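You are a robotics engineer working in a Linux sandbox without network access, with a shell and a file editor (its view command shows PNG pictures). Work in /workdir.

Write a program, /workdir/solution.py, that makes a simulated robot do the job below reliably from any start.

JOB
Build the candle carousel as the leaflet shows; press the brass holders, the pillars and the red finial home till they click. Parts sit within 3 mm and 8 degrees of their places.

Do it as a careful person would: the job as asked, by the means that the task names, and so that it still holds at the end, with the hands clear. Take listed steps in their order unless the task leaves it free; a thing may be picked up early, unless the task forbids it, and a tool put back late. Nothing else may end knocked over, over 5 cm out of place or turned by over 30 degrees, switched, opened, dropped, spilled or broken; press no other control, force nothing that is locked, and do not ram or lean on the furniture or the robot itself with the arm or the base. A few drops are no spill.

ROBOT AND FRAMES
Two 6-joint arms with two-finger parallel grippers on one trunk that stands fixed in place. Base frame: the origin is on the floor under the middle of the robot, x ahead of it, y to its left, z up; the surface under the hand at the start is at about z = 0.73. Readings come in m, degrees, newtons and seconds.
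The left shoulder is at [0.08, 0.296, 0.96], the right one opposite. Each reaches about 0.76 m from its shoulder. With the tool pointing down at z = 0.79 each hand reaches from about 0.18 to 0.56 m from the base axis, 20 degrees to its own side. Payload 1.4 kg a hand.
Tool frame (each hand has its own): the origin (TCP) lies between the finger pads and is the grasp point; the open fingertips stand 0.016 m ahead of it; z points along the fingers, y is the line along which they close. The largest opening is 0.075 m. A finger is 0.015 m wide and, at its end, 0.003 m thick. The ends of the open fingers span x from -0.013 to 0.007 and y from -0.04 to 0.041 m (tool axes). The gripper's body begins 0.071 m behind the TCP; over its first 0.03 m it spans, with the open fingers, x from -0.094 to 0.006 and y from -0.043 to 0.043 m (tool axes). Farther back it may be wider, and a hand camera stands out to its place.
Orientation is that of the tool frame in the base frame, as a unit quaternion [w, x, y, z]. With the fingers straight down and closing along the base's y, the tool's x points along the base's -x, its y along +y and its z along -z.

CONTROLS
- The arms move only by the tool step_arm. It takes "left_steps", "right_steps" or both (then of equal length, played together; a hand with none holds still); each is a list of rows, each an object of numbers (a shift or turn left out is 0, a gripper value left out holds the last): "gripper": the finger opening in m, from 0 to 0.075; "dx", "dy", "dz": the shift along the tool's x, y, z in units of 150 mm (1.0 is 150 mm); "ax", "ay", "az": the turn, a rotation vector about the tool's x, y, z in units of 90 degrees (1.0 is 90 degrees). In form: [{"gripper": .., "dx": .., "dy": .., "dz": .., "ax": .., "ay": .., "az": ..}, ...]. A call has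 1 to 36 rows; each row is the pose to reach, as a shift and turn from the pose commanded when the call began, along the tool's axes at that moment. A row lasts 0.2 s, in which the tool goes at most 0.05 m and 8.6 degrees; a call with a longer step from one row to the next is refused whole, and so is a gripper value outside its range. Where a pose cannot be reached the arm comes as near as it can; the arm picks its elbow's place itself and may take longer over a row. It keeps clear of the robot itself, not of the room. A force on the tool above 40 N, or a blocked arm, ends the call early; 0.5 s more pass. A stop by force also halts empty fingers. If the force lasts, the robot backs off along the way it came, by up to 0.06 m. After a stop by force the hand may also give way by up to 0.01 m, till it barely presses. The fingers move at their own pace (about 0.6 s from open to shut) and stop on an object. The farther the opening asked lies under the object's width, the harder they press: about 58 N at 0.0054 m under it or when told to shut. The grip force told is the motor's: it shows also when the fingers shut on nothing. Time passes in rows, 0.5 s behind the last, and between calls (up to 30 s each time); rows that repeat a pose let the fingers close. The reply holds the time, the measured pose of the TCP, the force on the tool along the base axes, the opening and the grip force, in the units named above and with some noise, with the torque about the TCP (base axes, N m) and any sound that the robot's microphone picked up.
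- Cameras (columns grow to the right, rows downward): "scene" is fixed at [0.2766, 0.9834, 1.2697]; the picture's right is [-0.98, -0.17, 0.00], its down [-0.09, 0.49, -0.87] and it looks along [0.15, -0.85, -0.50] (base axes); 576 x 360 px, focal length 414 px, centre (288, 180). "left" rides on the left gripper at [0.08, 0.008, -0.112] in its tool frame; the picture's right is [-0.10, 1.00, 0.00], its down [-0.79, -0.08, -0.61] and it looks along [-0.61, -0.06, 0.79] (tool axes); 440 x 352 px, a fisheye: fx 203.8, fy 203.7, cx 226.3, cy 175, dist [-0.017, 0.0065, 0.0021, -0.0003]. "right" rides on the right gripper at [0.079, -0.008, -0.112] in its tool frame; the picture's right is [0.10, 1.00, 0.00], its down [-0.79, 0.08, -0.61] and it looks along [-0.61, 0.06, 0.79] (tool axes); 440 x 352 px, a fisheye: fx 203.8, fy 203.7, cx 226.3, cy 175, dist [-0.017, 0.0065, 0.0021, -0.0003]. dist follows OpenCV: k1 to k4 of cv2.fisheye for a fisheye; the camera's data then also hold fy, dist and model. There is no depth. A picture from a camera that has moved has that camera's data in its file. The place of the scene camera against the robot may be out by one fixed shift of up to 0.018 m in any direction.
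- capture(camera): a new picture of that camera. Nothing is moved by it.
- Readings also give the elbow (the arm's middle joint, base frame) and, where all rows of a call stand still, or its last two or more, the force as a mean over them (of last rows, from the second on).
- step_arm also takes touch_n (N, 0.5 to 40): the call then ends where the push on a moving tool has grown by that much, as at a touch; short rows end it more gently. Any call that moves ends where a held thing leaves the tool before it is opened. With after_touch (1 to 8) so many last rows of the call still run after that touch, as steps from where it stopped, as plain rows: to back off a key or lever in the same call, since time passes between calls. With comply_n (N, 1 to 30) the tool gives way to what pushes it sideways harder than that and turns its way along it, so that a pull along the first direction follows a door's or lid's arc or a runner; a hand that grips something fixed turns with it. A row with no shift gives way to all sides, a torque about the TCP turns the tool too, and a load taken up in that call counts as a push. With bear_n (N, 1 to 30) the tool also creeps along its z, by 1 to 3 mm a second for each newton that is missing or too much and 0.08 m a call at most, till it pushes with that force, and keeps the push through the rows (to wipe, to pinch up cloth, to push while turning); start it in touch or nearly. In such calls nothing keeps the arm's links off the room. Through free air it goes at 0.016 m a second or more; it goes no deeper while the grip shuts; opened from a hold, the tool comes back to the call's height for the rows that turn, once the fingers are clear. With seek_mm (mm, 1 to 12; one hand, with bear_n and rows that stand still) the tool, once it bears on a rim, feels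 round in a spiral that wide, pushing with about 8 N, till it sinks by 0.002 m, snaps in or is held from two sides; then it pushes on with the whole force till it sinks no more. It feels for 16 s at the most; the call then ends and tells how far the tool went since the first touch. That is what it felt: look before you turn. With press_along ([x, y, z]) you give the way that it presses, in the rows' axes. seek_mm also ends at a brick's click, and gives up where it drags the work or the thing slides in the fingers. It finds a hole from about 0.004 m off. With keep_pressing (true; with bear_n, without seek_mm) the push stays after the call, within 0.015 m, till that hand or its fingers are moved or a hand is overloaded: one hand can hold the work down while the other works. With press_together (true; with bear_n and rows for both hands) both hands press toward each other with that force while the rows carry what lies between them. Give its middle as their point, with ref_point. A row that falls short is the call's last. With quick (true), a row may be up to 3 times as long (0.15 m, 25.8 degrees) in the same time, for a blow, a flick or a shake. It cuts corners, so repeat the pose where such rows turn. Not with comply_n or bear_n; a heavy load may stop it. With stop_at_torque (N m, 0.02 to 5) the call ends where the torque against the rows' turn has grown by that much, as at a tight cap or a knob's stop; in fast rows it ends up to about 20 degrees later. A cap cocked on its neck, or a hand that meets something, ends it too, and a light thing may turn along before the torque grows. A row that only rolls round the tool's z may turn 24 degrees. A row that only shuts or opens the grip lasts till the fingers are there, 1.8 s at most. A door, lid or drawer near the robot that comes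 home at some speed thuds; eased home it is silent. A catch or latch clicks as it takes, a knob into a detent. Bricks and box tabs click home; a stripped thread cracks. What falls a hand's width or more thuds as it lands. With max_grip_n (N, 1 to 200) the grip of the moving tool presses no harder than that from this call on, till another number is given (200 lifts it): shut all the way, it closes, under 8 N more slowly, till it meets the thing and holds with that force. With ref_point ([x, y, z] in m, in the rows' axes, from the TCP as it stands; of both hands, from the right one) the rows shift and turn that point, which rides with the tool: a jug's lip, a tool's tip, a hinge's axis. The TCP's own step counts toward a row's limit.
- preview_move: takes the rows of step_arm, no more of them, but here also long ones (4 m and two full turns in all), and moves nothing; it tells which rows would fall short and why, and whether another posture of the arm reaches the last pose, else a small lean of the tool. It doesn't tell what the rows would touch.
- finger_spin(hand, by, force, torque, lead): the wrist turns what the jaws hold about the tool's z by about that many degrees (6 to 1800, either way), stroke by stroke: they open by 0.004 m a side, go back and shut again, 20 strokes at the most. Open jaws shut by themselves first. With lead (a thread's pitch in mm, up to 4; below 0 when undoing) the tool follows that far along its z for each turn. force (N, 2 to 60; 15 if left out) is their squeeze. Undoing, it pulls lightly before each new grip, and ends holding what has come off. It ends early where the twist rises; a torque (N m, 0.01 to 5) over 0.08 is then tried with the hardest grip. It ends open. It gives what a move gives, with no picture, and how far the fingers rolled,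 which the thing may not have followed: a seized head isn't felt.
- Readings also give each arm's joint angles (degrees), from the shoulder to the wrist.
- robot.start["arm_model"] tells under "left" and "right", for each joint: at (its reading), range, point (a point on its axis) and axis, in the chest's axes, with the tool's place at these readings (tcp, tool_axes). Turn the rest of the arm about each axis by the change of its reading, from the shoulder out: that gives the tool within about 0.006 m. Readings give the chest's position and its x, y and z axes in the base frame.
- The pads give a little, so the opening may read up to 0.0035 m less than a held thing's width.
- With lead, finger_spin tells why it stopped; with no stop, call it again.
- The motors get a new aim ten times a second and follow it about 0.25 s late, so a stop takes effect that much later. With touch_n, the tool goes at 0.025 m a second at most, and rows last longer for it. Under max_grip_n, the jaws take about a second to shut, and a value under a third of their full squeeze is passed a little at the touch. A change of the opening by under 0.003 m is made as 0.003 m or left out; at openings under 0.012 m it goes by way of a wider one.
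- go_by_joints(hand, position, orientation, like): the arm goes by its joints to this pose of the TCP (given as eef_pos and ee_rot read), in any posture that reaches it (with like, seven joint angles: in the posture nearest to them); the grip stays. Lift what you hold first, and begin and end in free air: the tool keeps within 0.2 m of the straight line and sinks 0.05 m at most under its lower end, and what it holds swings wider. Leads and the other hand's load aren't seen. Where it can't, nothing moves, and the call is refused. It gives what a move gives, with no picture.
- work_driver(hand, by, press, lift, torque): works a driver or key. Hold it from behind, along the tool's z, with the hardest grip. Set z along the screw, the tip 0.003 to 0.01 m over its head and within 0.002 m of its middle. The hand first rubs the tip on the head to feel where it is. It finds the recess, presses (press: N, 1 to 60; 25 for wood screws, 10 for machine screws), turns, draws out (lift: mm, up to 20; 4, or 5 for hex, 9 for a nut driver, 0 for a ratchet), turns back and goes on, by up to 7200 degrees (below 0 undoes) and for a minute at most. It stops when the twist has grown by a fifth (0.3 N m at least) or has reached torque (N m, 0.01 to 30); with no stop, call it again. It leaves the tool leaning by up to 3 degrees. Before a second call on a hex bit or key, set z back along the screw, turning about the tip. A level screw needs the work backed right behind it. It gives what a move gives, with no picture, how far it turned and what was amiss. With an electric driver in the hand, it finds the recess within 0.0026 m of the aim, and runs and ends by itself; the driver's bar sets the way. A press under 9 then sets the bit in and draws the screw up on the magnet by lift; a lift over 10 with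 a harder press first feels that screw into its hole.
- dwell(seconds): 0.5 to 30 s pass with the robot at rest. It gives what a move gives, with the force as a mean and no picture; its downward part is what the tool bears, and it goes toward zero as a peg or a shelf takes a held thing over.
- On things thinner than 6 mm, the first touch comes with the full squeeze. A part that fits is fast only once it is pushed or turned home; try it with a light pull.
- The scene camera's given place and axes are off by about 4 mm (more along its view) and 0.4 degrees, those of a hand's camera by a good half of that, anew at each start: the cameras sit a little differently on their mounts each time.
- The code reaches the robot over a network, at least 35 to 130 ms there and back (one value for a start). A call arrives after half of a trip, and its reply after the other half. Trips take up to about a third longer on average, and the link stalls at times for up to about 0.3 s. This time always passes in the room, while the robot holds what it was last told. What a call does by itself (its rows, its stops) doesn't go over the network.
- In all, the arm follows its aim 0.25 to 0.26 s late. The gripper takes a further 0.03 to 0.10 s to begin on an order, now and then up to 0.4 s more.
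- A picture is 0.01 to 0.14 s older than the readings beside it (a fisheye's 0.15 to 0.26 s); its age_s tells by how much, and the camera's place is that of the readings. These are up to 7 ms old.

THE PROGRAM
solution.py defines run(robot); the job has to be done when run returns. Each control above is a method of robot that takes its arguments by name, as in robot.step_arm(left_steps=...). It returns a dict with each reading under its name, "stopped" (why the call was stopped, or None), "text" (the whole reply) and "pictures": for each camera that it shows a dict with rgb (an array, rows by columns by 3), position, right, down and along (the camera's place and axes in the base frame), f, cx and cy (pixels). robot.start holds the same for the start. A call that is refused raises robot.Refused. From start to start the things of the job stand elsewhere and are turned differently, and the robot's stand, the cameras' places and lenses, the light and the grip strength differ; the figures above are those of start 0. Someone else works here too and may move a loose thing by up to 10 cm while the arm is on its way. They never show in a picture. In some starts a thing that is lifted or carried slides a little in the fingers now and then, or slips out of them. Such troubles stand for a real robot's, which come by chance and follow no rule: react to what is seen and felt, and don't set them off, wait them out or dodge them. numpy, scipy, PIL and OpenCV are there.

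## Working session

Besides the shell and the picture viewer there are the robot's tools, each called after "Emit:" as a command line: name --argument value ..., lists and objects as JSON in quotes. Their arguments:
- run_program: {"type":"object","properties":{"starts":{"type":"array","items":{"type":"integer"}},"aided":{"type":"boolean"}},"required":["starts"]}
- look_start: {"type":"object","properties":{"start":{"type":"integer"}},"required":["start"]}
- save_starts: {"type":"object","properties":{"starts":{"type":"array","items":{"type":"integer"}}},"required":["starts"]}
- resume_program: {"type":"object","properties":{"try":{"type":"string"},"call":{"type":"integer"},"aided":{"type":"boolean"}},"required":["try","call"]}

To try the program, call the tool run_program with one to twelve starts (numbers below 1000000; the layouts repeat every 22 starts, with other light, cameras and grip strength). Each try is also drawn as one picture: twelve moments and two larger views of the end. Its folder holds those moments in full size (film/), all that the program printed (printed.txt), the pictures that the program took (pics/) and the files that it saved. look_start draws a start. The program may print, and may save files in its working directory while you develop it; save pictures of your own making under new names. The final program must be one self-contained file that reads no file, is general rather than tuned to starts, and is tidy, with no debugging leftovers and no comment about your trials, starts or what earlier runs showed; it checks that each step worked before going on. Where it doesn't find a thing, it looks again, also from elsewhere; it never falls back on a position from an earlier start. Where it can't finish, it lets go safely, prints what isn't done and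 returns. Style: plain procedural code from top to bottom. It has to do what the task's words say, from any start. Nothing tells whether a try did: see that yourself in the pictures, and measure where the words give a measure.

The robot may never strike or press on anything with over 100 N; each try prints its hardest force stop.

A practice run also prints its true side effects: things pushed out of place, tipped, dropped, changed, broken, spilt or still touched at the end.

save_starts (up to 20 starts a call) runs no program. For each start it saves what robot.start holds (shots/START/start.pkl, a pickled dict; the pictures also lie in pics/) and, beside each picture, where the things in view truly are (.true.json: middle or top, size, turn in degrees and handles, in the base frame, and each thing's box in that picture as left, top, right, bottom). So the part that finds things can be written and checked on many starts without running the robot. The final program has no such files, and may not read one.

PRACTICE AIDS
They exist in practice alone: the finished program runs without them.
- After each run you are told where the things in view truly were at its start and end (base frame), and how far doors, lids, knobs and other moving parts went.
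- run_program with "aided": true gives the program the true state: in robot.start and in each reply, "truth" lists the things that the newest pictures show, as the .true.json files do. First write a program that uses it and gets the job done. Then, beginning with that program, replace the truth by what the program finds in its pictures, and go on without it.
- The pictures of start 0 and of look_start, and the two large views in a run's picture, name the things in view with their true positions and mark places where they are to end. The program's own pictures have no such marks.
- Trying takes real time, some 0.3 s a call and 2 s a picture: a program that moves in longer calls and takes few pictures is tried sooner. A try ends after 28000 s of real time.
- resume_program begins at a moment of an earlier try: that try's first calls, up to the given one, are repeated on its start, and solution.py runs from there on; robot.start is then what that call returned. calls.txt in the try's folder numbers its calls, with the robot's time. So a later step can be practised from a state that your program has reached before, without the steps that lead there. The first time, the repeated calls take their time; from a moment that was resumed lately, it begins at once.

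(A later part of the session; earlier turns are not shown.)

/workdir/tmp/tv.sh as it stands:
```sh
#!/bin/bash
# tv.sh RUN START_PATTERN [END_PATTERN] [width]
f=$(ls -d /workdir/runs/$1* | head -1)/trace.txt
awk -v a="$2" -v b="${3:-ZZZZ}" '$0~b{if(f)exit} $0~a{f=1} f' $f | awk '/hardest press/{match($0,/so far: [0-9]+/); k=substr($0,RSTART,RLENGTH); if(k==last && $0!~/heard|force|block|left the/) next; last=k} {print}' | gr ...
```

Emit:
run_program --starts '[132,133,135,136,137,140,141,143,145,147,151,152]'

```text
start 132: the program ran to its end; ended at 1950 s after 1101 calls; force stops 0; side effects: none; picture: runs/033_start132/film.png
truly, at the start (base frame, m): carousel base middle [0.475, 0.17, 0.757], turned -90.0 degrees; small candle middle [0.33, 0.0, 0.774], turned -90.0 degrees; small candle middle [0.33, -0.06, 0.774], turned -90.0 degrees; small candle middle [0.33, -0.12, 0.774], turned -90.0 degrees; small candle middle [0.33, -0.18, 0.774], turned -90.0 degrees; white turntable middle [0.518, -0.279, 0.812], turned 79.0 degrees; wooden fir middle [0.299, -0.228, 0.772], turned -99.0 degrees; wooden fir middle [0.299, 0.035, 0.772], turned -96.0 degrees; wooden fir middle [0.454, -0.022, 0.772], turned -139.0 degrees; red crossbar middle [0.593, -0.07, 0.759], turned -90.0 degrees; fan wheel middle [0.519, 0.483, 0.757], turned 85.0 degrees; turned pillar middle [0.5, 0.005, 0.815], turned -90.0 degrees; turned pillar middle [0.5, -0.06, 0.815], turned -90.0 degrees; brass candle holder middle [0.291, 0.3, 0.756], turned 52.0 degrees; brass candle holder middle [0.273, 0.51, 0.743], turned -113.0 degrees; brass candle holder middle [0.287, 0.247, 0.756], turned -108.0 degrees
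truly, at the end (base frame, m): carousel base middle [0.471, 0.171, 0.757], turned -91.0 degrees; small candle middle [0.533, 0.231, 0.799], turned -81.0 degrees; small candle middle [0.53, 0.109, 0.799], turned -51.0 degrees; small candle middle [0.411, 0.234, 0.799], turned 52.0 degrees; small candle middle [0.408, 0.112, 0.799], turned -29.0 degrees; white turntable middle [0.471, 0.172, 0.841], turned 27.0 degrees; wooden fir middle [0.44, 0.174, 0.805], turned 31.0 degrees; wooden fir middle [0.484, 0.145, 0.804], turned -173.0 degrees; wooden fir middle [0.487, 0.198, 0.804], turned 113.0 degrees; red crossbar middle [0.471, 0.172, 0.883], turned 89.0 degrees; fan wheel middle [0.472, 0.174, 0.909], turned 51.0 degrees; turned pillar middle [0.472, 0.237, 0.821], turned -90.0 degrees; turned pillar middle [0.469, 0.105, 0.821], turned -70.0 degrees; brass candle holder middle [0.53, 0.109, 0.768], turned 92.0 degrees; brass candle holder middle [0.411, 0.234, 0.768], turned 146.0 degrees; brass candle holder middle [0.533, 0.231, 0.768], turned 0.0 degrees
seated 17 of 17; robot time 1950 cpu 252 wall 2965

start 133: the program ran to its end; ended at 1680 s after 907 calls; force stops 0; side effects: none; picture: runs/033_start133/film.png
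truly, at the start (base frame, m): carousel base middle [0.525, 0.07, 0.757], turned -90.0 degrees; small candle middle [0.38, -0.1, 0.774], turned -90.0 degrees; small candle middle [0.38, -0.16, 0.774], turned -90.0 degrees; small candle middle [0.38, -0.22, 0.774], turned -90.0 degrees; small candle middle [0.38, -0.28, 0.774], turned -90.0 degrees; white turntable middle [0.576, -0.382, 0.812], turned -173.0 degrees; wooden fir middle [0.377, -0.018, 0.772], turned 5.0 degrees; wooden fir middle [0.514, -0.195, 0.753], turned -76.0 degrees; wooden fir middle [0.372, -0.339, 0.76], turned 121.0 degrees; red crossbar middle [0.643, -0.17, 0.759], turned -90.0 degrees; fan wheel middle [0.598, 0.384, 0.757], turned -90.0 degrees; turned pillar middle [0.55, -0.095, 0.815], turned -90.0 degrees; turned pillar middle [0.55, -0.16, 0.815], turned -90.0 degrees; brass candle holder middle [0.404, 0.469, 0.756], turned 50.0 degrees; brass candle holder middle [0.471, 0.357, 0.756], turned 57.0 degrees; brass candle holder middle [0.346, 0.265, 0.756], turned 85.0 degrees
truly, at the end (base frame, m): carousel base middle [0.525, 0.07, 0.757], turned -90.0 degrees; small candle middle [0.586, 0.131, 0.799], turned -101.0 degrees; small candle middle [0.585, 0.008, 0.798], turned 12.0 degrees; small candle middle [0.463, 0.009, 0.799], turned 19.0 degrees; small candle middle [0.463, 0.13, 0.799], turned 20.0 degrees; white turntable middle [0.525, 0.07, 0.841], turned 44.0 degrees; wooden fir middle [0.546, 0.047, 0.804], turned -29.0 degrees; wooden fir middle [0.495, 0.062, 0.804], turned -113.0 degrees; wooden fir middle [0.533, 0.1, 0.804], turned -37.0 degrees; red crossbar middle [0.525, 0.07, 0.883], turned -90.0 degrees; fan wheel middle [0.525, 0.069, 0.909],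 turned 173.0 degrees; turned pillar middle [0.525, 0.136, 0.821], turned -110.0 degrees; turned pillar middle [0.524, 0.004, 0.821], turned -71.0 degrees; brass candle holder middle [0.464, 0.131, 0.768], turned -169.0 degrees; brass candle holder middle [0.586, 0.131, 0.768], turned -19.0 degrees; brass candle holder middle [0.463, 0.009, 0.768], turned 123.0 degrees
seated 17 of 17; robot time 1680 cpu 219 wall 2527

start 135: the program ran to its end; ended at 2277 s after 1194 calls; force stops 0; side effects: none; picture: runs/033_start135/film.png
truly, at the start (base frame, m): carousel base middle [0.575, 0.12, 0.757], turned -90.0 degrees; small candle middle [0.43, -0.05, 0.774], turned -90.0 degrees; small candle middle [0.43, -0.11, 0.774], turned -90.0 degrees; small candle middle [0.43, -0.17, 0.774], turned -90.0 degrees; small candle middle [0.43, -0.23, 0.774], turned -90.0 degrees; white turntable middle [0.6, -0.21, 0.837], turned -90.0 degrees; wooden fir middle [0.473, -0.043, 0.772], turned -76.0 degrees; wooden fir middle [0.428, 0.149, 0.772], turned 166.0 degrees; wooden fir middle [0.39, -0.114, 0.772], turned 106.0 degrees; red crossbar middle [0.693, -0.12, 0.759], turned -90.0 degrees; fan wheel middle [0.61, 0.39, 0.757], turned -90.0 degrees; turned pillar middle [0.6, -0.045, 0.815], turned -90.0 degrees; turned pillar middle [0.6, -0.11, 0.815], turned -90.0 degrees; brass candle holder middle [0.481, 0.549, 0.744], turned 49.0 degrees; brass candle holder middle [0.404, 0.212, 0.756], turned 123.0 degrees; brass candle holder middle [0.392, 0.264, 0.756], turned 165.0 degrees
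truly, at the end (base frame, m): carousel base middle [0.572, 0.119, 0.757], turned -88.0 degrees; small candle middle [0.635, 0.059, 0.799], turned -7.0 degrees; small candle middle [0.631, 0.182, 0.798], turned -142.0 degrees; small candle middle [0.509, 0.177, 0.799], turned -17.0 degrees; small candle middle [0.513, 0.056, 0.799], turned -107.0 degrees; white turntable middle [0.572, 0.119, 0.841], turned 45.0 degrees; wooden fir middle [0.58, 0.149, 0.804], turned -23.0 degrees; wooden fir middle [0.593, 0.097, 0.804], turned -71.0 degrees; wooden fir middle [0.543, 0.111, 0.804], turned 89.0 degrees; red crossbar middle [0.573, 0.119, 0.883], turned 92.0 degrees; fan wheel middle [0.574, 0.118, 0.909], turned -128.0 degrees; turned pillar middle [0.57, 0.185, 0.821], turned -98.0 degrees; turned pillar middle [0.574, 0.053, 0.821], turned -99.0 degrees; brass candle holder middle [0.509, 0.177, 0.768], turned -107.0 degrees; brass candle holder middle [0.635, 0.06, 0.768], turned 175.0 degrees; brass candle holder middle [0.631, 0.182, 0.767], turned 94.0 degrees
seated 17 of 17; robot time 2277 cpu 279 wall 3247

start 136: the program ran to its end; ended at 1805 s after 974 calls; force stops 0; side effects: none; picture: runs/033_start136/film.png
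truly, at the start (base frame, m): carousel base middle [0.425, 0.17, 0.757], turned -90.0 degrees; small candle middle [0.28, 0.0, 0.774], turned -90.0 degrees; small candle middle [0.28, -0.06, 0.774], turned -90.0 degrees; small candle middle [0.28, -0.12, 0.774], turned -90.0 degrees; small candle middle [0.28, -0.18, 0.774], turned -90.0 degrees; white turntable middle [0.475, -0.289, 0.812], turned 79.0 degrees; wooden fir middle [0.243, 0.118, 0.772], turned -27.0 degrees; wooden fir middle [0.328, -0.109, 0.772], turned 75.0 degrees; wooden fir middle [0.348, 0.06, 0.754], turned 177.0 degrees; red crossbar middle [0.543, -0.07, 0.759], turned -90.0 degrees; fan wheel middle [0.472, 0.424, 0.757], turned -179.0 degrees; turned pillar middle [0.45, 0.005, 0.815], turned -90.0 degrees; turned pillar middle [0.45, -0.06, 0.815], turned -90.0 degrees; brass candle holder middle [0.223, 0.382, 0.743], turned -143.0 degrees; brass candle holder middle [0.34, 0.606, 0.744], turned 158.0 degrees; brass candle holder middle [0.249, 0.543, 0.756], turned 130.0 degrees
truly, at the end (base frame, m): carousel base middle [0.425, 0.171, 0.757], turned -90.0 degrees; small candle middle [0.485, 0.232, 0.799], turned -48.0 degrees; small candle middle [0.485, 0.11, 0.799], turned -41.0 degrees; small candle middle [0.364, 0.232, 0.799], turned 125.0 degrees; small candle middle [0.363, 0.11, 0.798], turned 74.0 degrees; white turntable middle [0.424, 0.171, 0.841], turned -90.0 degrees; wooden fir middle [0.44, 0.144, 0.804], turned -72.0 degrees; wooden fir middle [0.44, 0.198, 0.804], turned 137.0 degrees; wooden fir middle [0.394, 0.17, 0.804], turned 142.0 degrees; red crossbar middle [0.425, 0.172, 0.883], turned -90.0 degrees; fan wheel middle [0.424, 0.171, 0.909],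 turned 140.0 degrees; turned pillar middle [0.425, 0.237, 0.821], turned -101.0 degrees; turned pillar middle [0.425, 0.105, 0.821], turned -79.0 degrees; brass candle holder middle [0.364, 0.232, 0.768], turned -127.0 degrees; brass candle holder middle [0.364, 0.11, 0.767], turned 43.0 degrees; brass candle holder middle [0.486, 0.232, 0.768], turned 41.0 degrees
seated 17 of 17; robot time 1805 cpu 282 wall 2841

start 137: the program ran to its end; ended at 1910 s after 1062 calls; force stops 0; side effects: none; picture: runs/033_start137/film.png
truly, at the start (base frame, m): carousel base middle [0.575, 0.02, 0.757], turned -90.0 degrees; small candle middle [0.43, -0.15, 0.774], turned -90.0 degrees; small candle middle [0.43, -0.21, 0.774], turned -90.0 degrees; small candle middle [0.43, -0.27, 0.774], turned -90.0 degrees; small candle middle [0.43, -0.33, 0.774], turned -90.0 degrees; white turntable middle [0.6, -0.31, 0.837], turned -90.0 degrees; wooden fir middle [0.555, -0.193, 0.755], turned -90.0 degrees; wooden fir middle [0.423, -0.038, 0.772], turned -32.0 degrees; wooden fir middle [0.386, -0.293, 0.772], turned 151.0 degrees; red crossbar middle [0.693, -0.22, 0.759], turned -90.0 degrees; fan wheel middle [0.604, 0.345, 0.757], turned -174.0 degrees; turned pillar middle [0.6, -0.145, 0.815], turned -90.0 degrees; turned pillar middle [0.6, -0.21, 0.815], turned -90.0 degrees; brass candle holder middle [0.406, 0.231, 0.756], turned 107.0 degrees; brass candle holder middle [0.468, 0.256, 0.755], turned 72.0 degrees; brass candle holder middle [0.395, 0.303, 0.756], turned 2.0 degrees
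truly, at the end (base frame, m): carousel base middle [0.575, 0.019, 0.757], turned -89.0 degrees; small candle middle [0.636, -0.041, 0.798], turned 16.0 degrees; small candle middle [0.634, 0.081, 0.799], turned -121.0 degrees; small candle middle [0.515, -0.042, 0.799], turned 24.0 degrees; small candle middle [0.513, 0.08, 0.799], turned -110.0 degrees; white turntable middle [0.575, 0.019, 0.841], turned 23.0 degrees; wooden fir middle [0.545, 0.023, 0.805], turned -43.0 degrees; wooden fir middle [0.586, -0.009, 0.804], turned 84.0 degrees; wooden fir middle [0.593, 0.044, 0.804], turned 85.0 degrees; red crossbar middle [0.575, 0.02, 0.883], turned -89.0 degrees; fan wheel middle [0.576, 0.019, 0.909], turned 156.0 degrees; turned pillar middle [0.574, 0.085, 0.821], turned -82.0 degrees; turned pillar middle [0.575, -0.047, 0.821], turned -70.0 degrees; brass candle holder middle [0.514, -0.042, 0.768], turned 82.0 degrees; brass candle holder middle [0.513, 0.08, 0.768], turned 19.0 degrees; brass candle holder middle [0.635, 0.081, 0.768], turned 37.0 degrees
seated 17 of 17; robot time 1910 cpu 229 wall 2909

start 140: the program ran to its end; ended at 1756 s after 956 calls; force stops 1, the hardest at 40 N; side effects: none; picture: runs/033_start140/film.png
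truly, at the start (base frame, m): carousel base middle [0.575, 0.07, 0.757], turned -90.0 degrees; small candle middle [0.43, -0.1, 0.774], turned -90.0 degrees; small candle middle [0.43, -0.16, 0.774], turned -90.0 degrees; small candle middle [0.43, -0.22, 0.774], turned -90.0 degrees; small candle middle [0.43, -0.28, 0.774], turned -90.0 degrees; white turntable middle [0.6, -0.26, 0.837], turned -90.0 degrees; wooden fir middle [0.47, -0.247, 0.772], turned 75.0 degrees; wooden fir middle [0.476, -0.086, 0.772], turned -75.0 degrees; wooden fir middle [0.406, -0.038, 0.772], turned -53.0 degrees; red crossbar middle [0.693, -0.17, 0.759], turned -90.0 degrees; fan wheel middle [0.598, 0.397, 0.757], turned 3.0 degrees; turned pillar middle [0.6, -0.095, 0.815], turned -90.0 degrees; turned pillar middle [0.6, -0.16, 0.815], turned -90.0 degrees; brass candle holder middle [0.411, 0.404, 0.755], turned -1.0 degrees; brass candle holder middle [0.52, 0.233, 0.756], turned 129.0 degrees; brass candle holder middle [0.573, 0.265, 0.756], turned -2.0 degrees
truly, at the end (base frame, m): carousel base middle [0.574, 0.069, 0.757], turned -90.0 degrees; small candle middle [0.635, 0.13, 0.798], turned -143.0 degrees; small candle middle [0.635, 0.008, 0.799], turned 11.0 degrees; small candle middle [0.513, 0.129, 0.799], turned -118.0 degrees; small candle middle [0.513, 0.008, 0.799], turned -151.0 degrees; white turntable middle [0.574, 0.068, 0.841], turned 32.0 degrees; wooden fir middle [0.543, 0.068, 0.804], turned 131.0 degrees; wooden fir middle [0.588, 0.096, 0.804], turned 150.0 degrees; wooden fir middle [0.591, 0.042, 0.804], turned 141.0 degrees; red crossbar middle [0.575, 0.068, 0.883], turned -90.0 degrees; fan wheel middle [0.574, 0.068, 0.909],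 turned -25.0 degrees; turned pillar middle [0.574, 0.135, 0.821], turned -17.0 degrees; turned pillar middle [0.575, 0.003, 0.821], turned -70.0 degrees; brass candle holder middle [0.513, 0.008, 0.768], turned 56.0 degrees; brass candle holder middle [0.635, 0.008, 0.768], turned 79.0 degrees; brass candle holder middle [0.635, 0.13, 0.767], turned -34.0 degrees
seated 17 of 17; robot time 1756 cpu 203 wall 2741

start 141: the program ran to its end; ended at 1716 s after 930 calls; force stops 0; side effects: none; picture: runs/033_start141/film.png
truly, at the start (base frame, m): carousel base middle [0.475, 0.17, 0.757], turned -90.0 degrees; small candle middle [0.33, 0.0, 0.774], turned -90.0 degrees; small candle middle [0.33, -0.06, 0.774], turned -90.0 degrees; small candle middle [0.33, -0.12, 0.774], turned -90.0 degrees; small candle middle [0.33, -0.18, 0.774], turned -90.0 degrees; white turntable middle [0.571, -0.229, 0.835], turned 164.0 degrees; wooden fir middle [0.294, -0.129, 0.772], turned -95.0 degrees; wooden fir middle [0.413, -0.197, 0.772], turned 98.0 degrees; wooden fir middle [0.338, 0.084, 0.772], turned -178.0 degrees; red crossbar middle [0.593, -0.07, 0.759], turned -90.0 degrees; fan wheel middle [0.51, 0.44, 0.757], turned -90.0 degrees; turned pillar middle [0.5, 0.005, 0.815], turned -90.0 degrees; turned pillar middle [0.5, -0.06, 0.815], turned -90.0 degrees; brass candle holder middle [0.371, 0.511, 0.756], turned 114.0 degrees; brass candle holder middle [0.257, 0.186, 0.744], turned 75.0 degrees; brass candle holder middle [0.289, 0.357, 0.756], turned -29.0 degrees
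truly, at the end (base frame, m): carousel base middle [0.475, 0.169, 0.757], turned -90.0 degrees; small candle middle [0.536, 0.108, 0.798], turned -49.0 degrees; small candle middle [0.536, 0.23, 0.799], turned -51.0 degrees; small candle middle [0.413, 0.109, 0.799], turned -121.0 degrees; small candle middle [0.414, 0.23, 0.799], turned -19.0 degrees; white turntable middle [0.475, 0.169, 0.841], turned 25.0 degrees; wooden fir middle [0.445, 0.172, 0.804], turned -60.0 degrees; wooden fir middle [0.487, 0.141, 0.804], turned -66.0 degrees; wooden fir middle [0.493, 0.195, 0.804], turned 66.0 degrees; red crossbar middle [0.475, 0.17, 0.883], turned -90.0 degrees; fan wheel middle [0.475, 0.169, 0.909], turned -133.0 degrees; turned pillar middle [0.475, 0.103, 0.821], turned -102.0 degrees; turned pillar middle [0.475, 0.235, 0.821], turned -92.0 degrees; brass candle holder middle [0.414, 0.109, 0.768], turned 172.0 degrees; brass candle holder middle [0.414, 0.231, 0.768], turned -48.0 degrees; brass candle holder middle [0.536, 0.23, 0.768], turned -146.0 degrees
seated 17 of 17; robot time 1716 cpu 233 wall 2600

start 143: the program ran to its end; ended at 1970 s after 1099 calls; force stops 0; side effects: none; picture: runs/033_start143/film.png
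truly, at the start (base frame, m): carousel base middle [0.425, 0.17, 0.757], turned -90.0 degrees; small candle middle [0.28, 0.0, 0.774], turned -90.0 degrees; small candle middle [0.28, -0.06, 0.774], turned -90.0 degrees; small candle middle [0.28, -0.12, 0.774], turned -90.0 degrees; small candle middle [0.28, -0.18, 0.774], turned -90.0 degrees; white turntable middle [0.509, -0.238, 0.823], turned 176.0 degrees; wooden fir middle [0.279, 0.269, 0.772], turned 95.0 degrees; wooden fir middle [0.241, 0.106, 0.772], turned 92.0 degrees; wooden fir middle [0.382, -0.059, 0.772], turned 155.0 degrees; red crossbar middle [0.543, -0.07, 0.759], turned -90.0 degrees; fan wheel middle [0.46, 0.44, 0.757], turned -90.0 degrees; turned pillar middle [0.45, 0.005, 0.815], turned -90.0 degrees; turned pillar middle [0.45, -0.06, 0.815], turned -90.0 degrees; brass candle holder middle [0.326, 0.523, 0.756], turned -42.0 degrees; brass candle holder middle [0.265, 0.582, 0.743], turned 1.0 degrees; brass candle holder middle [0.241, 0.518, 0.756], turned 58.0 degrees
truly, at the end (base frame, m): carousel base middle [0.424, 0.17, 0.757], turned -90.0 degrees; small candle middle [0.486, 0.109, 0.799], turned -49.0 degrees; small candle middle [0.485, 0.231, 0.799], turned -43.0 degrees; small candle middle [0.364, 0.109, 0.798], turned 139.0 degrees; small candle middle [0.363, 0.231, 0.799], turned -112.0 degrees; white turntable middle [0.425, 0.17, 0.841], turned 22.0 degrees; wooden fir middle [0.436, 0.142, 0.804], turned 22.0 degrees; wooden fir middle [0.443, 0.195, 0.804], turned 149.0 degrees; wooden fir middle [0.394, 0.175, 0.805], turned -42.0 degrees; red crossbar middle [0.425, 0.169, 0.883], turned -90.0 degrees; fan wheel middle [0.426, 0.17, 0.909], turned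 -130.0 degrees; turned pillar middle [0.425, 0.104, 0.821], turned -109.0 degrees; turned pillar middle [0.424, 0.236, 0.821], turned -39.0 degrees; brass candle holder middle [0.485, 0.231, 0.768], turned -145.0 degrees; brass candle holder middle [0.363, 0.231, 0.768], turned -150.0 degrees; brass candle holder middle [0.486, 0.109, 0.768], turned 174.0 degrees
seated 17 of 17; robot time 1970 cpu 287 wall 3088

start 145: the program ran to its end; ended at 1911 s after 1096 calls; force stops 0; side effects: none; picture: runs/033_start145/film.png
truly, at the start (base frame, m): carousel base middle [0.525, 0.07, 0.757], turned -90.0 degrees; small candle middle [0.38, -0.1, 0.774], turned -90.0 degrees; small candle middle [0.38, -0.16, 0.774], turned -90.0 degrees; small candle middle [0.38, -0.22, 0.774], turned -90.0 degrees; small candle middle [0.38, -0.28, 0.774], turned -90.0 degrees; white turntable middle [0.55, -0.26, 0.837], turned -90.0 degrees; wooden fir middle [0.343, -0.072, 0.772], turned 73.0 degrees; wooden fir middle [0.49, -0.071, 0.772], turned 133.0 degrees; wooden fir middle [0.427, -0.205, 0.772], turned -70.0 degrees; red crossbar middle [0.643, -0.17, 0.759], turned -90.0 degrees; fan wheel middle [0.57, 0.42, 0.757], turned 172.0 degrees; turned pillar middle [0.55, -0.095, 0.815], turned -90.0 degrees; turned pillar middle [0.55, -0.16, 0.815], turned -90.0 degrees; brass candle holder middle [0.339, 0.134, 0.756], turned 16.0 degrees; brass candle holder middle [0.307, 0.378, 0.744], turned -106.0 degrees; brass candle holder middle [0.355, 0.258, 0.756], turned 66.0 degrees
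truly, at the end (base frame, m): carousel base middle [0.525, 0.069, 0.757], turned -89.0 degrees; small candle middle [0.587, 0.009, 0.799], turned 17.0 degrees; small candle middle [0.584, 0.131, 0.799], turned -110.0 degrees; small candle middle [0.465, 0.007, 0.798], turned 20.0 degrees; small candle middle [0.462, 0.128, 0.799], turned 13.0 degrees; white turntable middle [0.525, 0.069, 0.841], turned 36.0 degrees; wooden fir middle [0.543, 0.044, 0.804], turned -122.0 degrees; wooden fir middle [0.537, 0.098, 0.804], turned 33.0 degrees; wooden fir middle [0.495, 0.066, 0.805], turned -78.0 degrees; red crossbar middle [0.525, 0.07, 0.883], turned 91.0 degrees; fan wheel middle [0.526, 0.069, 0.909], turned 132.0 degrees; turned pillar middle [0.524, 0.135, 0.821], turned -109.0 degrees; turned pillar middle [0.526, 0.003, 0.821], turned -71.0 degrees; brass candle holder middle [0.585, 0.131, 0.768], turned 91.0 degrees; brass candle holder middle [0.463, 0.129, 0.768], turned 129.0 degrees; brass candle holder middle [0.465, 0.007, 0.767], turned -72.0 degrees
seated 17 of 17; robot time 1911 cpu 231 wall 2995

start 147: the program ran to its end; ended at 1897 s after 1059 calls; force stops 0; side effects: none; picture: runs/033_start147/film.png
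truly, at the start (base frame, m): carousel base middle [0.525, 0.12, 0.757], turned -90.0 degrees; small candle middle [0.38, -0.05, 0.774], turned -90.0 degrees; small candle middle [0.38, -0.11, 0.774], turned -90.0 degrees; small candle middle [0.38, -0.17, 0.774], turned -90.0 degrees; small candle middle [0.38, -0.23, 0.774], turned -90.0 degrees; white turntable middle [0.565, -0.288, 0.823], turned 77.0 degrees; wooden fir middle [0.5, -0.112, 0.772], turned -14.0 degrees; wooden fir middle [0.347, -0.016, 0.772], turned -175.0 degrees; wooden fir middle [0.513, -0.068, 0.772], turned -76.0 degrees; red crossbar middle [0.643, -0.12, 0.759], turned -90.0 degrees; fan wheel middle [0.555, 0.432, 0.757], turned 111.0 degrees; turned pillar middle [0.55, -0.045, 0.815], turned -90.0 degrees; turned pillar middle [0.55, -0.11, 0.815], turned -90.0 degrees; brass candle holder middle [0.36, 0.235, 0.756], turned 173.0 degrees; brass candle holder middle [0.341, 0.519, 0.756], turned 52.0 degrees; brass candle holder middle [0.323, 0.299, 0.743], turned 138.0 degrees
truly, at the end (base frame, m): carousel base middle [0.525, 0.12, 0.757], turned -90.0 degrees; small candle middle [0.585, 0.181, 0.799], turned -51.0 degrees; small candle middle [0.464, 0.059, 0.799], turned -121.0 degrees; small candle middle [0.463, 0.18, 0.799], turned -19.0 degrees; small candle middle [0.585, 0.059, 0.799], turned -87.0 degrees; white turntable middle [0.524, 0.12, 0.841], turned -93.0 degrees; wooden fir middle [0.494, 0.121, 0.804], turned 45.0 degrees; wooden fir middle [0.538, 0.093, 0.804], turned 33.0 degrees; wooden fir middle [0.541, 0.146, 0.804], turned -155.0 degrees; red crossbar middle [0.525, 0.12, 0.883], turned -90.0 degrees; fan wheel middle [0.524, 0.12, 0.909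], turned 77.0 degrees; turned pillar middle [0.524, 0.186, 0.821], turned -39.0 degrees; turned pillar middle [0.525, 0.054, 0.821], turned -69.0 degrees; brass candle holder middle [0.585, 0.181, 0.768], turned 91.0 degrees; brass candle holder middle [0.586, 0.059, 0.768], turned -64.0 degrees; brass candle holder middle [0.464, 0.059, 0.768], turned -176.0 degrees
seated 17 of 17; robot time 1897 cpu 248 wall 2876

start 151: the program ran to its end; ended at 2194 s after 1183 calls; force stops 0; side effects: none; picture: runs/033_start151/film.png
truly, at the start (base frame, m): carousel base middle [0.575, 0.02, 0.757], turned -90.0 degrees; small candle middle [0.43, -0.15, 0.774], turned -90.0 degrees; small candle middle [0.43, -0.21, 0.774], turned -90.0 degrees; small candle middle [0.43, -0.27, 0.774], turned -90.0 degrees; small candle middle [0.43, -0.33, 0.774], turned -90.0 degrees; white turntable middle [0.668, -0.385, 0.823], turned -84.0 degrees; wooden fir middle [0.413, 0.012, 0.772], turned -118.0 degrees; wooden fir middle [0.389, -0.063, 0.772], turned -71.0 degrees; wooden fir middle [0.477, -0.179, 0.772], turned 58.0 degrees; red crossbar middle [0.693, -0.22, 0.759], turned -90.0 degrees; fan wheel middle [0.61, 0.29, 0.757], turned -90.0 degrees; turned pillar middle [0.6, -0.145, 0.815], turned -90.0 degrees; turned pillar middle [0.6, -0.21, 0.815], turned -90.0 degrees; brass candle holder middle [0.36, 0.346, 0.744], turned -99.0 degrees; brass candle holder middle [0.409, 0.294, 0.755], turned 167.0 degrees; brass candle holder middle [0.353, 0.19, 0.744], turned -101.0 degrees
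truly, at the end (base frame, m): carousel base middle [0.571, 0.021, 0.757], turned -88.0 degrees; small candle middle [0.633, -0.039, 0.799], turned 14.0 degrees; small candle middle [0.63, 0.084, 0.798], turned -99.0 degrees; small candle middle [0.507, 0.08, 0.799], turned -110.0 degrees; small candle middle [0.511, -0.042, 0.799], turned -28.0 degrees; white turntable middle [0.571, 0.021, 0.841], turned 31.0 degrees; wooden fir middle [0.585, 0.049, 0.804], turned -151.0 degrees; wooden fir middle [0.586, -0.005, 0.804], turned 132.0 degrees; wooden fir middle [0.54, 0.02, 0.804], turned 37.0 degrees; red crossbar middle [0.571, 0.02, 0.883], turned -88.0 degrees; fan wheel middle [0.57, 0.021, 0.909], turned -114.0 degrees; turned pillar middle [0.569, 0.087, 0.821], turned -98.0 degrees; turned pillar middle [0.573, -0.045, 0.821], turned -69.0 degrees; brass candle holder middle [0.633, -0.038, 0.768], turned 148.0 degrees; brass candle holder middle [0.508, 0.08, 0.768], turned -119.0 degrees; brass candle holder middle [0.511, -0.042, 0.768], turned 97.0 degrees
seated 17 of 17; robot time 2194 cpu 298 wall 3102

start 152: the program ran to its end; ended at 1740 s after 950 calls; force stops 0; side effects: none; picture: runs/033_start152/film.png
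truly, at the start (base frame, m): carousel base middle [0.525, 0.07, 0.757], turned -90.0 degrees; small candle middle [0.38, -0.1, 0.774], turned -90.0 degrees; small candle middle [0.38, -0.16, 0.774], turned -90.0 degrees; small candle middle [0.38, -0.22, 0.774], turned -90.0 degrees; small candle middle [0.38, -0.28, 0.774], turned -90.0 degrees; white turntable middle [0.55, -0.26, 0.837], turned -90.0 degrees; wooden fir middle [0.422, -0.068, 0.772], turned -100.0 degrees; wooden fir middle [0.325, -0.065, 0.76], turned 0.0 degrees; wooden fir middle [0.374, 0.08, 0.772], turned -61.0 degrees; red crossbar middle [0.643, -0.17, 0.759], turned -90.0 degrees; fan wheel middle [0.56, 0.34, 0.757], turned -90.0 degrees; turned pillar middle [0.55, -0.095, 0.815], turned -90.0 degrees; turned pillar middle [0.55, -0.16, 0.815], turned -90.0 degrees; brass candle holder middle [0.339, 0.361, 0.756], turned -70.0 degrees; brass candle holder middle [0.449, 0.483, 0.743], turned -20.0 degrees; brass candle holder middle [0.36, 0.199, 0.756], turned 150.0 degrees
truly, at the end (base frame, m): carousel base middle [0.524, 0.07, 0.757], turned -90.0 degrees; small candle middle [0.585, 0.131, 0.799], turned -53.0 degrees; small candle middle [0.463, 0.008, 0.799], turned 31.0 degrees; small candle middle [0.463, 0.13, 0.799], turned 21.0 degrees; small candle middle [0.585, 0.009, 0.798], turned -81.0 degrees; white turntable middle [0.524, 0.07, 0.841], turned 33.0 degrees; wooden fir middle [0.494, 0.068, 0.804], turned -1.0 degrees; wooden fir middle [0.538, 0.098, 0.804], turned -81.0 degrees; wooden fir middle [0.54, 0.044, 0.804], turned 65.0 degrees; red crossbar middle [0.525, 0.069, 0.883], turned -90.0 degrees; fan wheel middle [0.525, 0.07, 0.909], turned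 -137.0 degrees; turned pillar middle [0.524, 0.136, 0.821], turned -111.0 degrees; turned pillar middle [0.525, 0.004, 0.821], turned -71.0 degrees; brass candle holder middle [0.585, 0.131, 0.768], turned -35.0 degrees; brass candle holder middle [0.464, 0.008, 0.768], turned -126.0 degrees; brass candle holder middle [0.586, 0.009, 0.767], turned 103.0 degrees
seated 17 of 17; robot time 1740 cpu 249 wall 2773
```

```bash
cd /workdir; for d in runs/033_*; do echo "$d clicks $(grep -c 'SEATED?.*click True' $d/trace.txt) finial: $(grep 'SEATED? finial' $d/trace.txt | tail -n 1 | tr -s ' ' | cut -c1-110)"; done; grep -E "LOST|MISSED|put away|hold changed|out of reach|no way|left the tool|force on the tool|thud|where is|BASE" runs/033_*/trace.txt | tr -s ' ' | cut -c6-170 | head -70
```

```text
runs/033_start132 clicks 7 finial: 1939/283 SEATED? finial click True share 0.60 off [ 0. -0.6 0.8] tilt [-0. 0.3]
runs/033_start133 clicks 7 finial: 1668/227 SEATED? finial click True share 0.64 off [-0. 0.4 0.8] tilt [0.5 0.8]
runs/033_start135 clicks 7 finial: 2266/275 SEATED? finial click True share 0.48 off [ 0.9 -0.2 0.9] tilt [-0.1 -0.3]
runs/033_start136 clicks 7 finial: 1794/246 SEATED? finial click True share 0.62 off [-0.7 -0. 0.7] tilt [0.2 0.1]
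runs/033_start137 clicks 7 finial: 1899/263 SEATED? finial click True share 0.64 off [0.3 0.4 0.8] tilt [0. 0.6]
runs/033_start140 clicks 7 finial: 1746/234 SEATED? finial click True share 0.54 off [0.1 0.2 0.9] tilt [ 0.7 -0.4]
runs/033_start141 clicks 7 finial: 1705/239 SEATED? finial click True share 0.68 off [-0.3 -0.2 0.5] tilt [-0.1 0.6]
runs/033_start143 clicks 7 finial: 1960/297 SEATED? finial click True share 0.39 off [ 0.7 -0.5 1.1] tilt [ 0.1 -0.1]
runs/033_start145 clicks 7 finial: 1900/277 SEATED? finial click True share 0.68 off [0.6 0.4 0.4] tilt [-0.1 0.9]
runs/033_start147 clicks 7 finial: 1886/264 SEATED? finial click True share 0.67 off [ 0. -0.5 1.2] tilt [-0. -0.3]
runs/033_start151 clicks 7 finial: 2183/286 SEATED? finial click True share 0.76 off [ 0. -0.5 1.1] tilt [ 0.1 -0.1]
runs/033_start152 clicks 7 finial: 1731/231 SEATED? finial click True share 0.51 off [0.5 1.2 0.2] tilt [0.7 0.7]
033_start133/trace.txt:1438/193 LOST fan [ 73. 314. 0.] t0 h85
033_start135/trace.txt:1109/131 put away fir 2 True
033_start135/trace.txt:1280/147 LOST fir 2 [-125. -93. 17.] t102 h179
033_start135/trace.txt:1332/150 LOST fir 2 [-127. -92. 13.] t92 h-178
033_start135/trace.txt:1878/221 no way for right [0.58 0. 0.97] leeway 2 gaps [29.46 19.16]
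033_start135/trace.txt:1878/221 no way for right [0.58 0. 0.97] leeway 2 gaps [29.46 19.16]
033_start135/trace.txt:1878/221 no way for right [0.58 0. 0.97] leeway 2 gaps [29.46 19.16]
033_start135/trace.txt:1878/221 no way for right [0.58 0. 0.97] leeway 2 gaps [29.46 19.16]
033_start135/trace.txt:1878/221 put away crossbar True
033_start136/trace.txt: 2/0 no way for left [0.31 0.13 1.01] leeway 13 gaps [ 35.29 -11.11]
033_start140/trace.txt: 216/24 !! left stopped in row 9 (left hand): the force on the tool passed its limit at 40 N (the readings are from after the stop); the comma
033_start141/trace.txt: 2/0 no way for left [0.31 0.13 1.01] leeway 13 gaps [ 35. -10.12]
033_start143/trace.txt: 613/87 LOST turntable [ 86. -409. -14.] t0 h51
033_start143/trace.txt:1476/214 out of reach [ 47. 71. 14. 67. -26. -37.] lean 38/1 at [ 0. -1. 8.]
033_start143/trace.txt:1495/216 out of reach [ 47. 71. 14. 67. -26. -36.] lean 38/2 at [ 0. -1. 8.]
033_start143/trace.txt:1511/218 out of reach [ 47. 71. 14. 67. -26. -36.] lean 38/2 at [ 0. -1. 8.]
033_start143/trace.txt:1524/220 out of reach [ 47. 71. 14. 67. -26. -36.] lean 38/2 at [ 0. -1. 8.]
033_start151/trace.txt:1254/148 no way for right [ 0.45 -0.18 0.81] leeway 48 gaps [23.14 0.94]
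033_start151/trace.txt:1840/234 out of reach [-26. 68. 14. 95. 5. 62.] lean 5/0 at [-1. 68. 9.]
033_start151/trace.txt:1853/236 out of reach [-26. 69. 14. 96. 5. 63.] lean 6/-1 at [-0. 68. 9.]
033_start151/trace.txt:1866/238 out of reach [-26. 69. 14. 96. 5. 63.] lean 5/-1 at [-0. 69. 9.]
033_start151/trace.txt:1880/240 out of reach [-26. 69. 14. 96. 5. 63.] lean 5/-1 at [-0. 68. 9.]
033_start152/trace.txt:1310/171 out of reach [ 38. 61. 18. 80. -7. -56.] lean 18/-10 at [ -1. -68. 6.]
033_start152/trace.txt:1367/181 out of reach [ 37. 66. 19. 80. -11. -55.] lean 18/-0 at [ -0. -70. 6.]
033_start152/trace.txt:1657/220 no way for left [0.41 0.15 0.8 ] leeway 22 gaps [24.76 -0.81]
```

View /workdir/runs/033_start135/film.png

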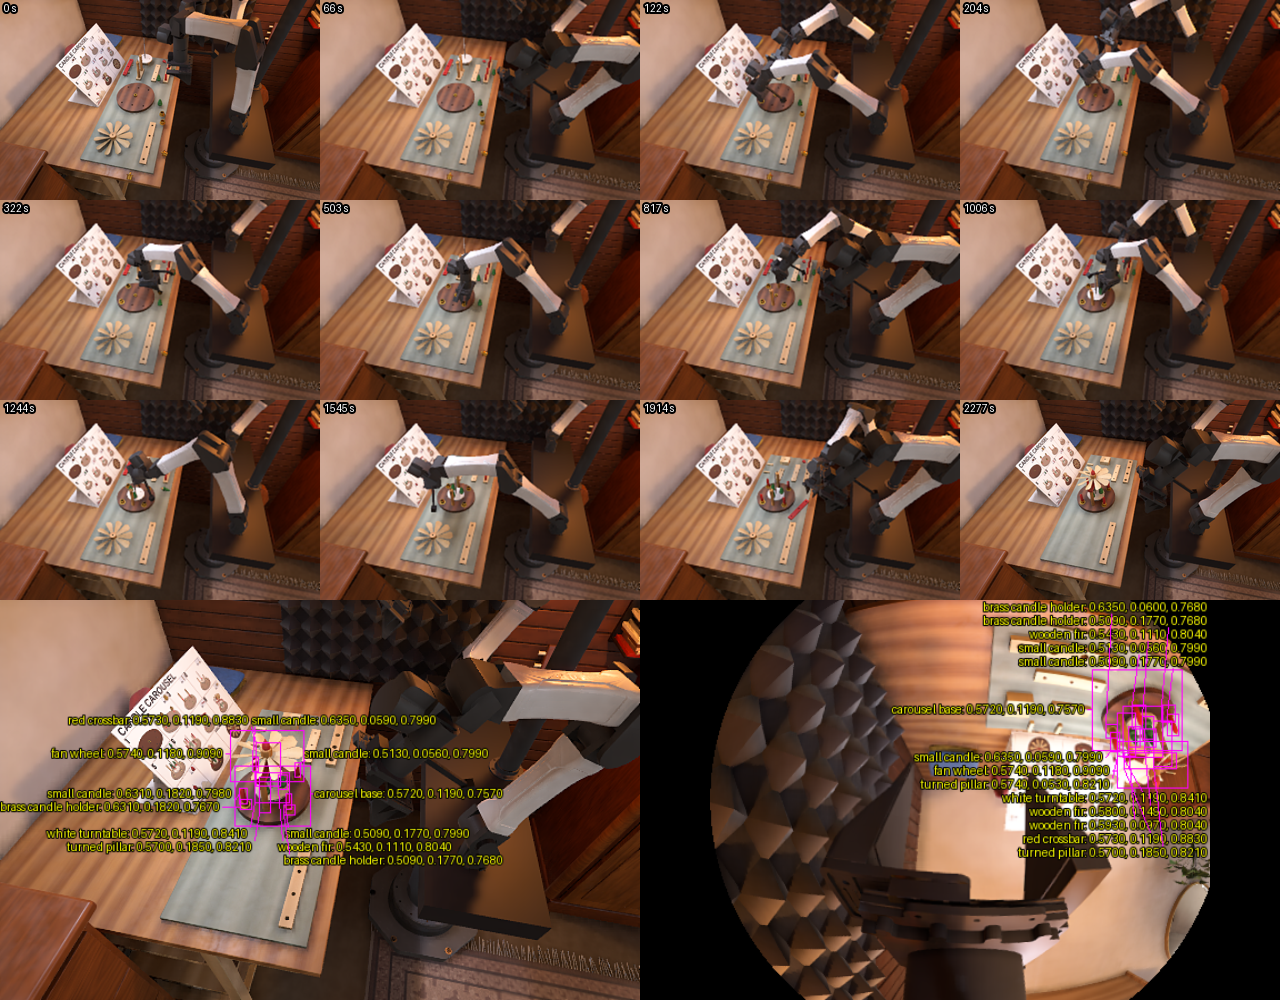

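```bash
cd /workdir && tmp/tv.sh 033_start143 "TURNTABLE" "carry turn" 150; echo ----; tmp/tv.sh 033_start133 " FAN " "carry fan" 150; echo ----; tmp/tv.sh 033_start143 "CROSSBAR" " FAN " 130 | head -70
```

```text
 601/86 TURNTABLE turntable [0 0 6] cost 1.6
 601/86 plan turntable [ 86. -409. -14.] t0 h51 cost 1.6 right lean 49/-0 at [ 0. 0. 100.]
 613/87 examine turntable 1 lead 0.52 t1:0.79+-0.01 t99:0.17+0.20 t110:0.17+0.18 t104:0.16+0.17
 613/87 LOST turntable [ 86. -409. -14.] t0 h51
 626/89 examine turntable 2 lead 0.31 t0:0.68+0.81 t27:0.41+0.71 t116:0.39+0.69 t44:0.33+0.65
 626/89 TURNTABLE turntable [0 0 6] cost 1.6
 626/89 plan turntable [ 85. -408. -13.] t0 h2 cost 1.6 right lean 49/-0 at [ 0. 0. 100.]
 636/90 examine turntable 3 lead 0.41 t0:0.58+0.59 t0:0.58+0.59 t25:0.31+0.44 t29:0.24+0.45
 646/91 at turntable share 0.62 cover 0.48 [ 0.8 0.8 -1. 0.2 -0.1 0.1] miss [-1.39 2.21 -2.76]
 656/92 examine turntable 1 lead 0.88 t1:0.73+0.31 t1:0.70+0.31 t1:0.70+0.31 t1:0.70+0.31
 656/92 held turntable opening 6.8 share 0.70 moved [-0.4 -2. 0.3 0.9 -0.2 -0.9] lean 49/0 at [ 0. -0. 102.]
----
1419/192 FAN fan [ 0 0 146] cost 0.6
1419/192 plan fan [ 73. 314. 0.] t0 h85 cost 0.6 left lean 28/0 at [-0. 0. 27.]
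1438/193 examine fan 1 lead -0.13 t0:0.07+-0.40
1438/193 LOST fan [ 73. 314. 0.] t0 h85
1447/195 examine fan 2 lead 0.92 t0:0.59+0.66
1447/195 FAN fan [ 0 0 146] cost 0.6
1447/195 plan fan [ -1. 298. -1.] t0 h43 cost 0.6 left lean 28/-0 at [-0. -0. 27.]
1454/196 examine fan 3 lead 0.87 t0:0.56+0.63 t0:0.56+0.63
1459/197 at fan share 0.53 cover 0.47 [ 0.3 1.2 -0.8 0.1 -0.3 -0.1] miss [ 0.77 -0.27 -1.24]
1467/198 examine fan 1 lead 0.32 t1:0.54+-0.44 t1:0.52+-0.43 t1:0.52+-0.44 t1:0.51+-0.43
1467/198 held fan opening 28.1 share 0.51 moved [ 0.3 -0.3 -1. -0.5 -0.3 -2.2] lean 27/1 at [ 1. 2. 27.]
----
1360/197 CROSSBAR crossbar [ 0 0 135] cost 4.2
1360/197 plan crossbar [ 118. -240. 12.] t0 h0 cost 4.2 right lean 40/-12 at [-1. -3. 8.]
1392/198 examine crossbar 1 lead 1.13 t0:0.72+0.82
1397/199 at crossbar share 0.67 cover 0.84 [ 0. -0.2 0.2 -0. -0.1 -0. ] miss [ 0.03 0.77 -1.69]
1405/200 examine crossbar 1 lead 1.07 t1:0.74+0.66 t1:0.71+0.66 t1:0.71+0.66 t1:0.71+0.66
1405/200 held crossbar opening 24.7 share 0.71 moved [ 0.3 0.1 -2.3 0.2 -0.3 -0.2] lean 39/-12 at [-0. -1. 7.]
1405/200 carry crossbar cost 4.0 to seat
1420/202 examine crossbar 2 lead 1.12 t1:0.77+0.72 t1:0.74+0.72 t1:0.74+0.72 t1:0.74+0.72
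1420/202 measure 0.74 off [-0.9 0.2 77.9] tilt [0.3 0.7] F [-3. -4. -1.] TT [-1.9 2.6] yaw -0.3 open 24.7
1427/204 measure 0.65 off [-6.8 8.2 59.5] tilt [0.9 0.8] F [5. 4. 1.] TT [-1.9 2.5] yaw -0.2 open 24.7
1430/204 aimed [-0. 0.3] from 0.8
1436/204 pushed 2 N reads [-8.8 2.9 36.2] F [-1. -2. 0.]
1437/206 measure 0.61 off [-8.9 3.1 38.4] tilt [1.7 3.5] F [ 0. -2. -1.] TT [-2.5 1.9] yaw 0.1 open 24.7
1445/208 measure 0.65 off [-6.5 2.9 17.8] tilt [-0.3 0.5] F [4. 6. 0.] TT [-2.9 1.4] yaw -0.2 open 24.7
1454/208 aimed [0.8 0.8] from 0.4
1460/208 pushed 3 N reads [-4.3 6.2 14.6] F [-1. -2. 6.]
1461/210 measure 0.66 off [-4.2 7.8 17.9] tilt [-2.4 -0.4] F [ 0. 0. -0.] TT [-2. 2.7] yaw 1.5 open 24.7
1466/212 measure 0.64 off [-4.6 7.1 25. ] tilt [-0.3 0.1] F [-4. -4. -1.] TT [-2. 2.6] yaw 0.1 open 24.3
1469/212 aimed [0.2 0. ] from 3.8
1474/212 pushed 3 N reads [-4.4 5.7 14.1] F [-4. -4. 4.]
1476/214 measure 0.69 off [-3.4 7.1 14.5] tilt [-11.6 -0.2] F [-1. -2. -2.] TT [-1.8 2.9] yaw 0.8 open 23.6
1476/214 out of reach [ 47. 71. 14. 67. -26. -37.] lean 38/1 at [ 0. -1. 8.]
1495/216 examine crossbar 2 lead 1.06 t13:0.74+0.64 t13:0.71+0.64 t13:0.71+0.64 t13:0.71+0.64
1495/216 measure 0.71 off [-2.1 8.6 17.8] tilt [-12.7 -0.5] F [-2. -2. -2.] TT [-1.2 3.2] yaw 0.7 open 23.6
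1495/216 out of reach [ 47. 71. 14. 67. -26. -36.] lean 38/2 at [ 0. -1. 8.]
1511/216 preview [ 44. 61. 27. 66. -29. -40.] 3 every row is in reach
1511/218 examine crossbar 2 lead 1.07 t13:0.72+0.70 t13:0.70+0.70 t13:0.69+0.70 t13:0.69+0.70
1511/218 measure 0.69 off [-1.6 9.2 20. ] tilt [-12.9 -0.6] F [-1. -2. -0.] TT [-1.2 3.5] yaw 0.8 open 23.6
1511/218 out of reach [ 47. 71. 14. 67. -26. -36.] lean 38/2 at [ 0. -1. 8.]
1524/218 preview [ 44. 61. 28. 66. -29. -40.] 3 every row is in reach
1524/220 examine crossbar 2 lead 1.07 t13:0.76+0.61 t13:0.74+0.61 t13:0.73+0.61 t13:0.73+0.61
1524/220 measure 0.73 off [-1.3 9.8 21.3] tilt [-12.8 -0.8] F [-1. -0. -1.] TT [-1.2 3.3] yaw 0.7 open 23.6
1524/220 out of reach [ 47. 71. 14. 67. -26. -36.] lean 38/2 at [ 0. -1. 8.]
1532/222 SEATED? crossbar click False share 0.24 0.73 off [-1.5 9.1 17.8] tilt [-3.2 2.1]
1538/224 SEATED? crossbar click False share 0.38 0.70 off [-1.6 9. 17.5] tilt [-1.3 2.3]
1538/224 CROSSBAR crossbar [ 0 0 135] cost 0.7
1538/224 plan crossbar [ -3. 9. 152.] t3 h119 cost 0.7 left lean -8/0 at [-0. 0. 7.]
1562/225 examine crossbar 1 lead 1.15 t3:0.69+0.93
1566/226 at crossbar share 0.64 cover 0.83 [-0. 0.1 -0.2 -0. 0.2 0. ] miss [ 1.51 -1.88 -2.33]
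1570/227 examine crossbar 1 lead 0.81 t3:0.50+0.62 t5:0.47+0.60 t1:0.44+0.61 t5:0.43+0.60
1570/227 held crossbar opening 23.2 share 0.47 moved [0.2 0. 0.1 0.1 0.7 0.1] lean -7/1 at [0. 0. 8.]
1579/229 examine crossbar 2 lead 0.84 t3:0.57+0.55 t3:0.55+0.55 t3:0.54+0.55 t3:0.54+0.55
1579/229 measure 0.53 off [-2.6 8.6 17.5] tilt [-1.3 2.6] F [ 1. -0. -0.] TT [-1.4 3.3] yaw 1.2 open 23.2
1586/231 measure 0.52 off [-3.4 7.9 24.1] tilt [-0.1 -0.1] F [-3. 1. -1.] TT [-1.4 3.5] yaw -0.3 open 23.2
1590/231 aimed [ 0.1 -0.1] from 4.7
1595/231 pushed 3 N reads [ 0.2 6. 16.8] F [-1. 1. 5.]
1596/233 measure 0.51 off [-0. 5. 17.5] tilt [0.1 0.6] F [-1. -1. -0.] TT [0.1 2. ] yaw 0.0 open 23.2
1600/235 measure 0.49 off [ 1.1 5. 25.1] tilt [0.4 0.1] F [-0. 0. -2.] TT [-0.4 2.9] yaw 0.0 open 23.2
1604/235 aimed [-0.1 -0.1] from 5.0
1610/235 pushed 3 N reads [-0.4 3. 16.7] F [-2. -0. 6.]
1611/237 measure 0.49 off [-0.6 2.8 17.6] tilt [1. 0.9] F [ 1. -1. -1.] TT [0. 1.1] yaw -2.4 open 23.2
1615/239 measure 0.47 off [ 0. 0.8 22. ] tilt [ 0.4 -0.1] F [ 3. 0. -0.] TT [-0.1 1.1] yaw -0.1 open 23.2
1618/239 aimed [0.3 0.4] from 3.2
1623/239 pushed 3 N reads [ 2.2 0.8 17. ] F [0. 0. 5.]
1624/241 measure 0.44 off [ 2.8 -0.5 17.2] tilt [0.7 0.2] F [ 1. 0. -1.] TT [1. 0.5] yaw 0.4 open 23.2
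1628/243 measure 0.49 off [ 1.9 2.1 22.6] tilt [ 0.2 -0. ] F [ 0. -1. -2.] TT [0.1 0.7] yaw -0.2 open 23.2
1631/243 aimed [0.3 0.4] from 4.9
1636/243 pushed 3 N reads [ 1.8 -0.5 16.6] F [ 0. -0. 5.]
1637/245 measure 0.45 off [ 1.1 -1.8 17.3] tilt [0.3 0.9] F [0. 1. 0.] TT [0.3 0.4] yaw -2.0 open 23.2
1641/247 measure 0.48 off [ 0.2 -0.2 22.6] tilt [ 0.3 -0. ] F [ 3. 1. -0.] TT [0.5 0.4] yaw -0.0 open 23.2
1646/247 aimed [-0.2 0.1] from 4.1
1652/247 pushed 3 N reads [ 2.4 -1.9 16.7] F [-2. 0. 6.]
1653/249 measure 0.46 off [ 1.7 -2.6 17.3] tilt [0.8 0.6] F [-1. -0. -0.] TT [0.4 0.4] yaw -0.4 open 23.2
1657/251 measure 0.47 off [ 2. 2. 22.8] tilt [ 0.4 -0.1] F [ 3. -0. -0.] TT [0.1 0.7] yaw 0.3 open 23.2
1661/251 aimed [-0.3 -0.4] from 5.3
1666/251 pushed 3 N reads [ 1.6 -1.3 17. ] F [-2. 1. 5.]
1667/253 measure 0.48 off [ 0.7 -2.2 17.3] tilt [0.3 1.1] F [ 1. 0. -1.] TT [0.3 0.3] yaw -3.0 open 23.2
1684/255 examine crossbar 2 lead 0.79 t1:0.54+0.49 t1:0.53+0.49 t1:0.52+0.49 t1:0.51+0.49
1684/255 measure 0.51 off [ 1.3 -2.7 18.4] tilt [1. 1.1] F [ 0. -0. -2.] TT [0.2 0.2] yaw -3.0 open 23.2
1689/257 measure 0.52 off [-0.2 1.4 23.6] tilt [ 0.2 -0.4] F [ 3. 0. -0.] TT [ 0.3 -0.2] yaw -0.1 open 23.2
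```

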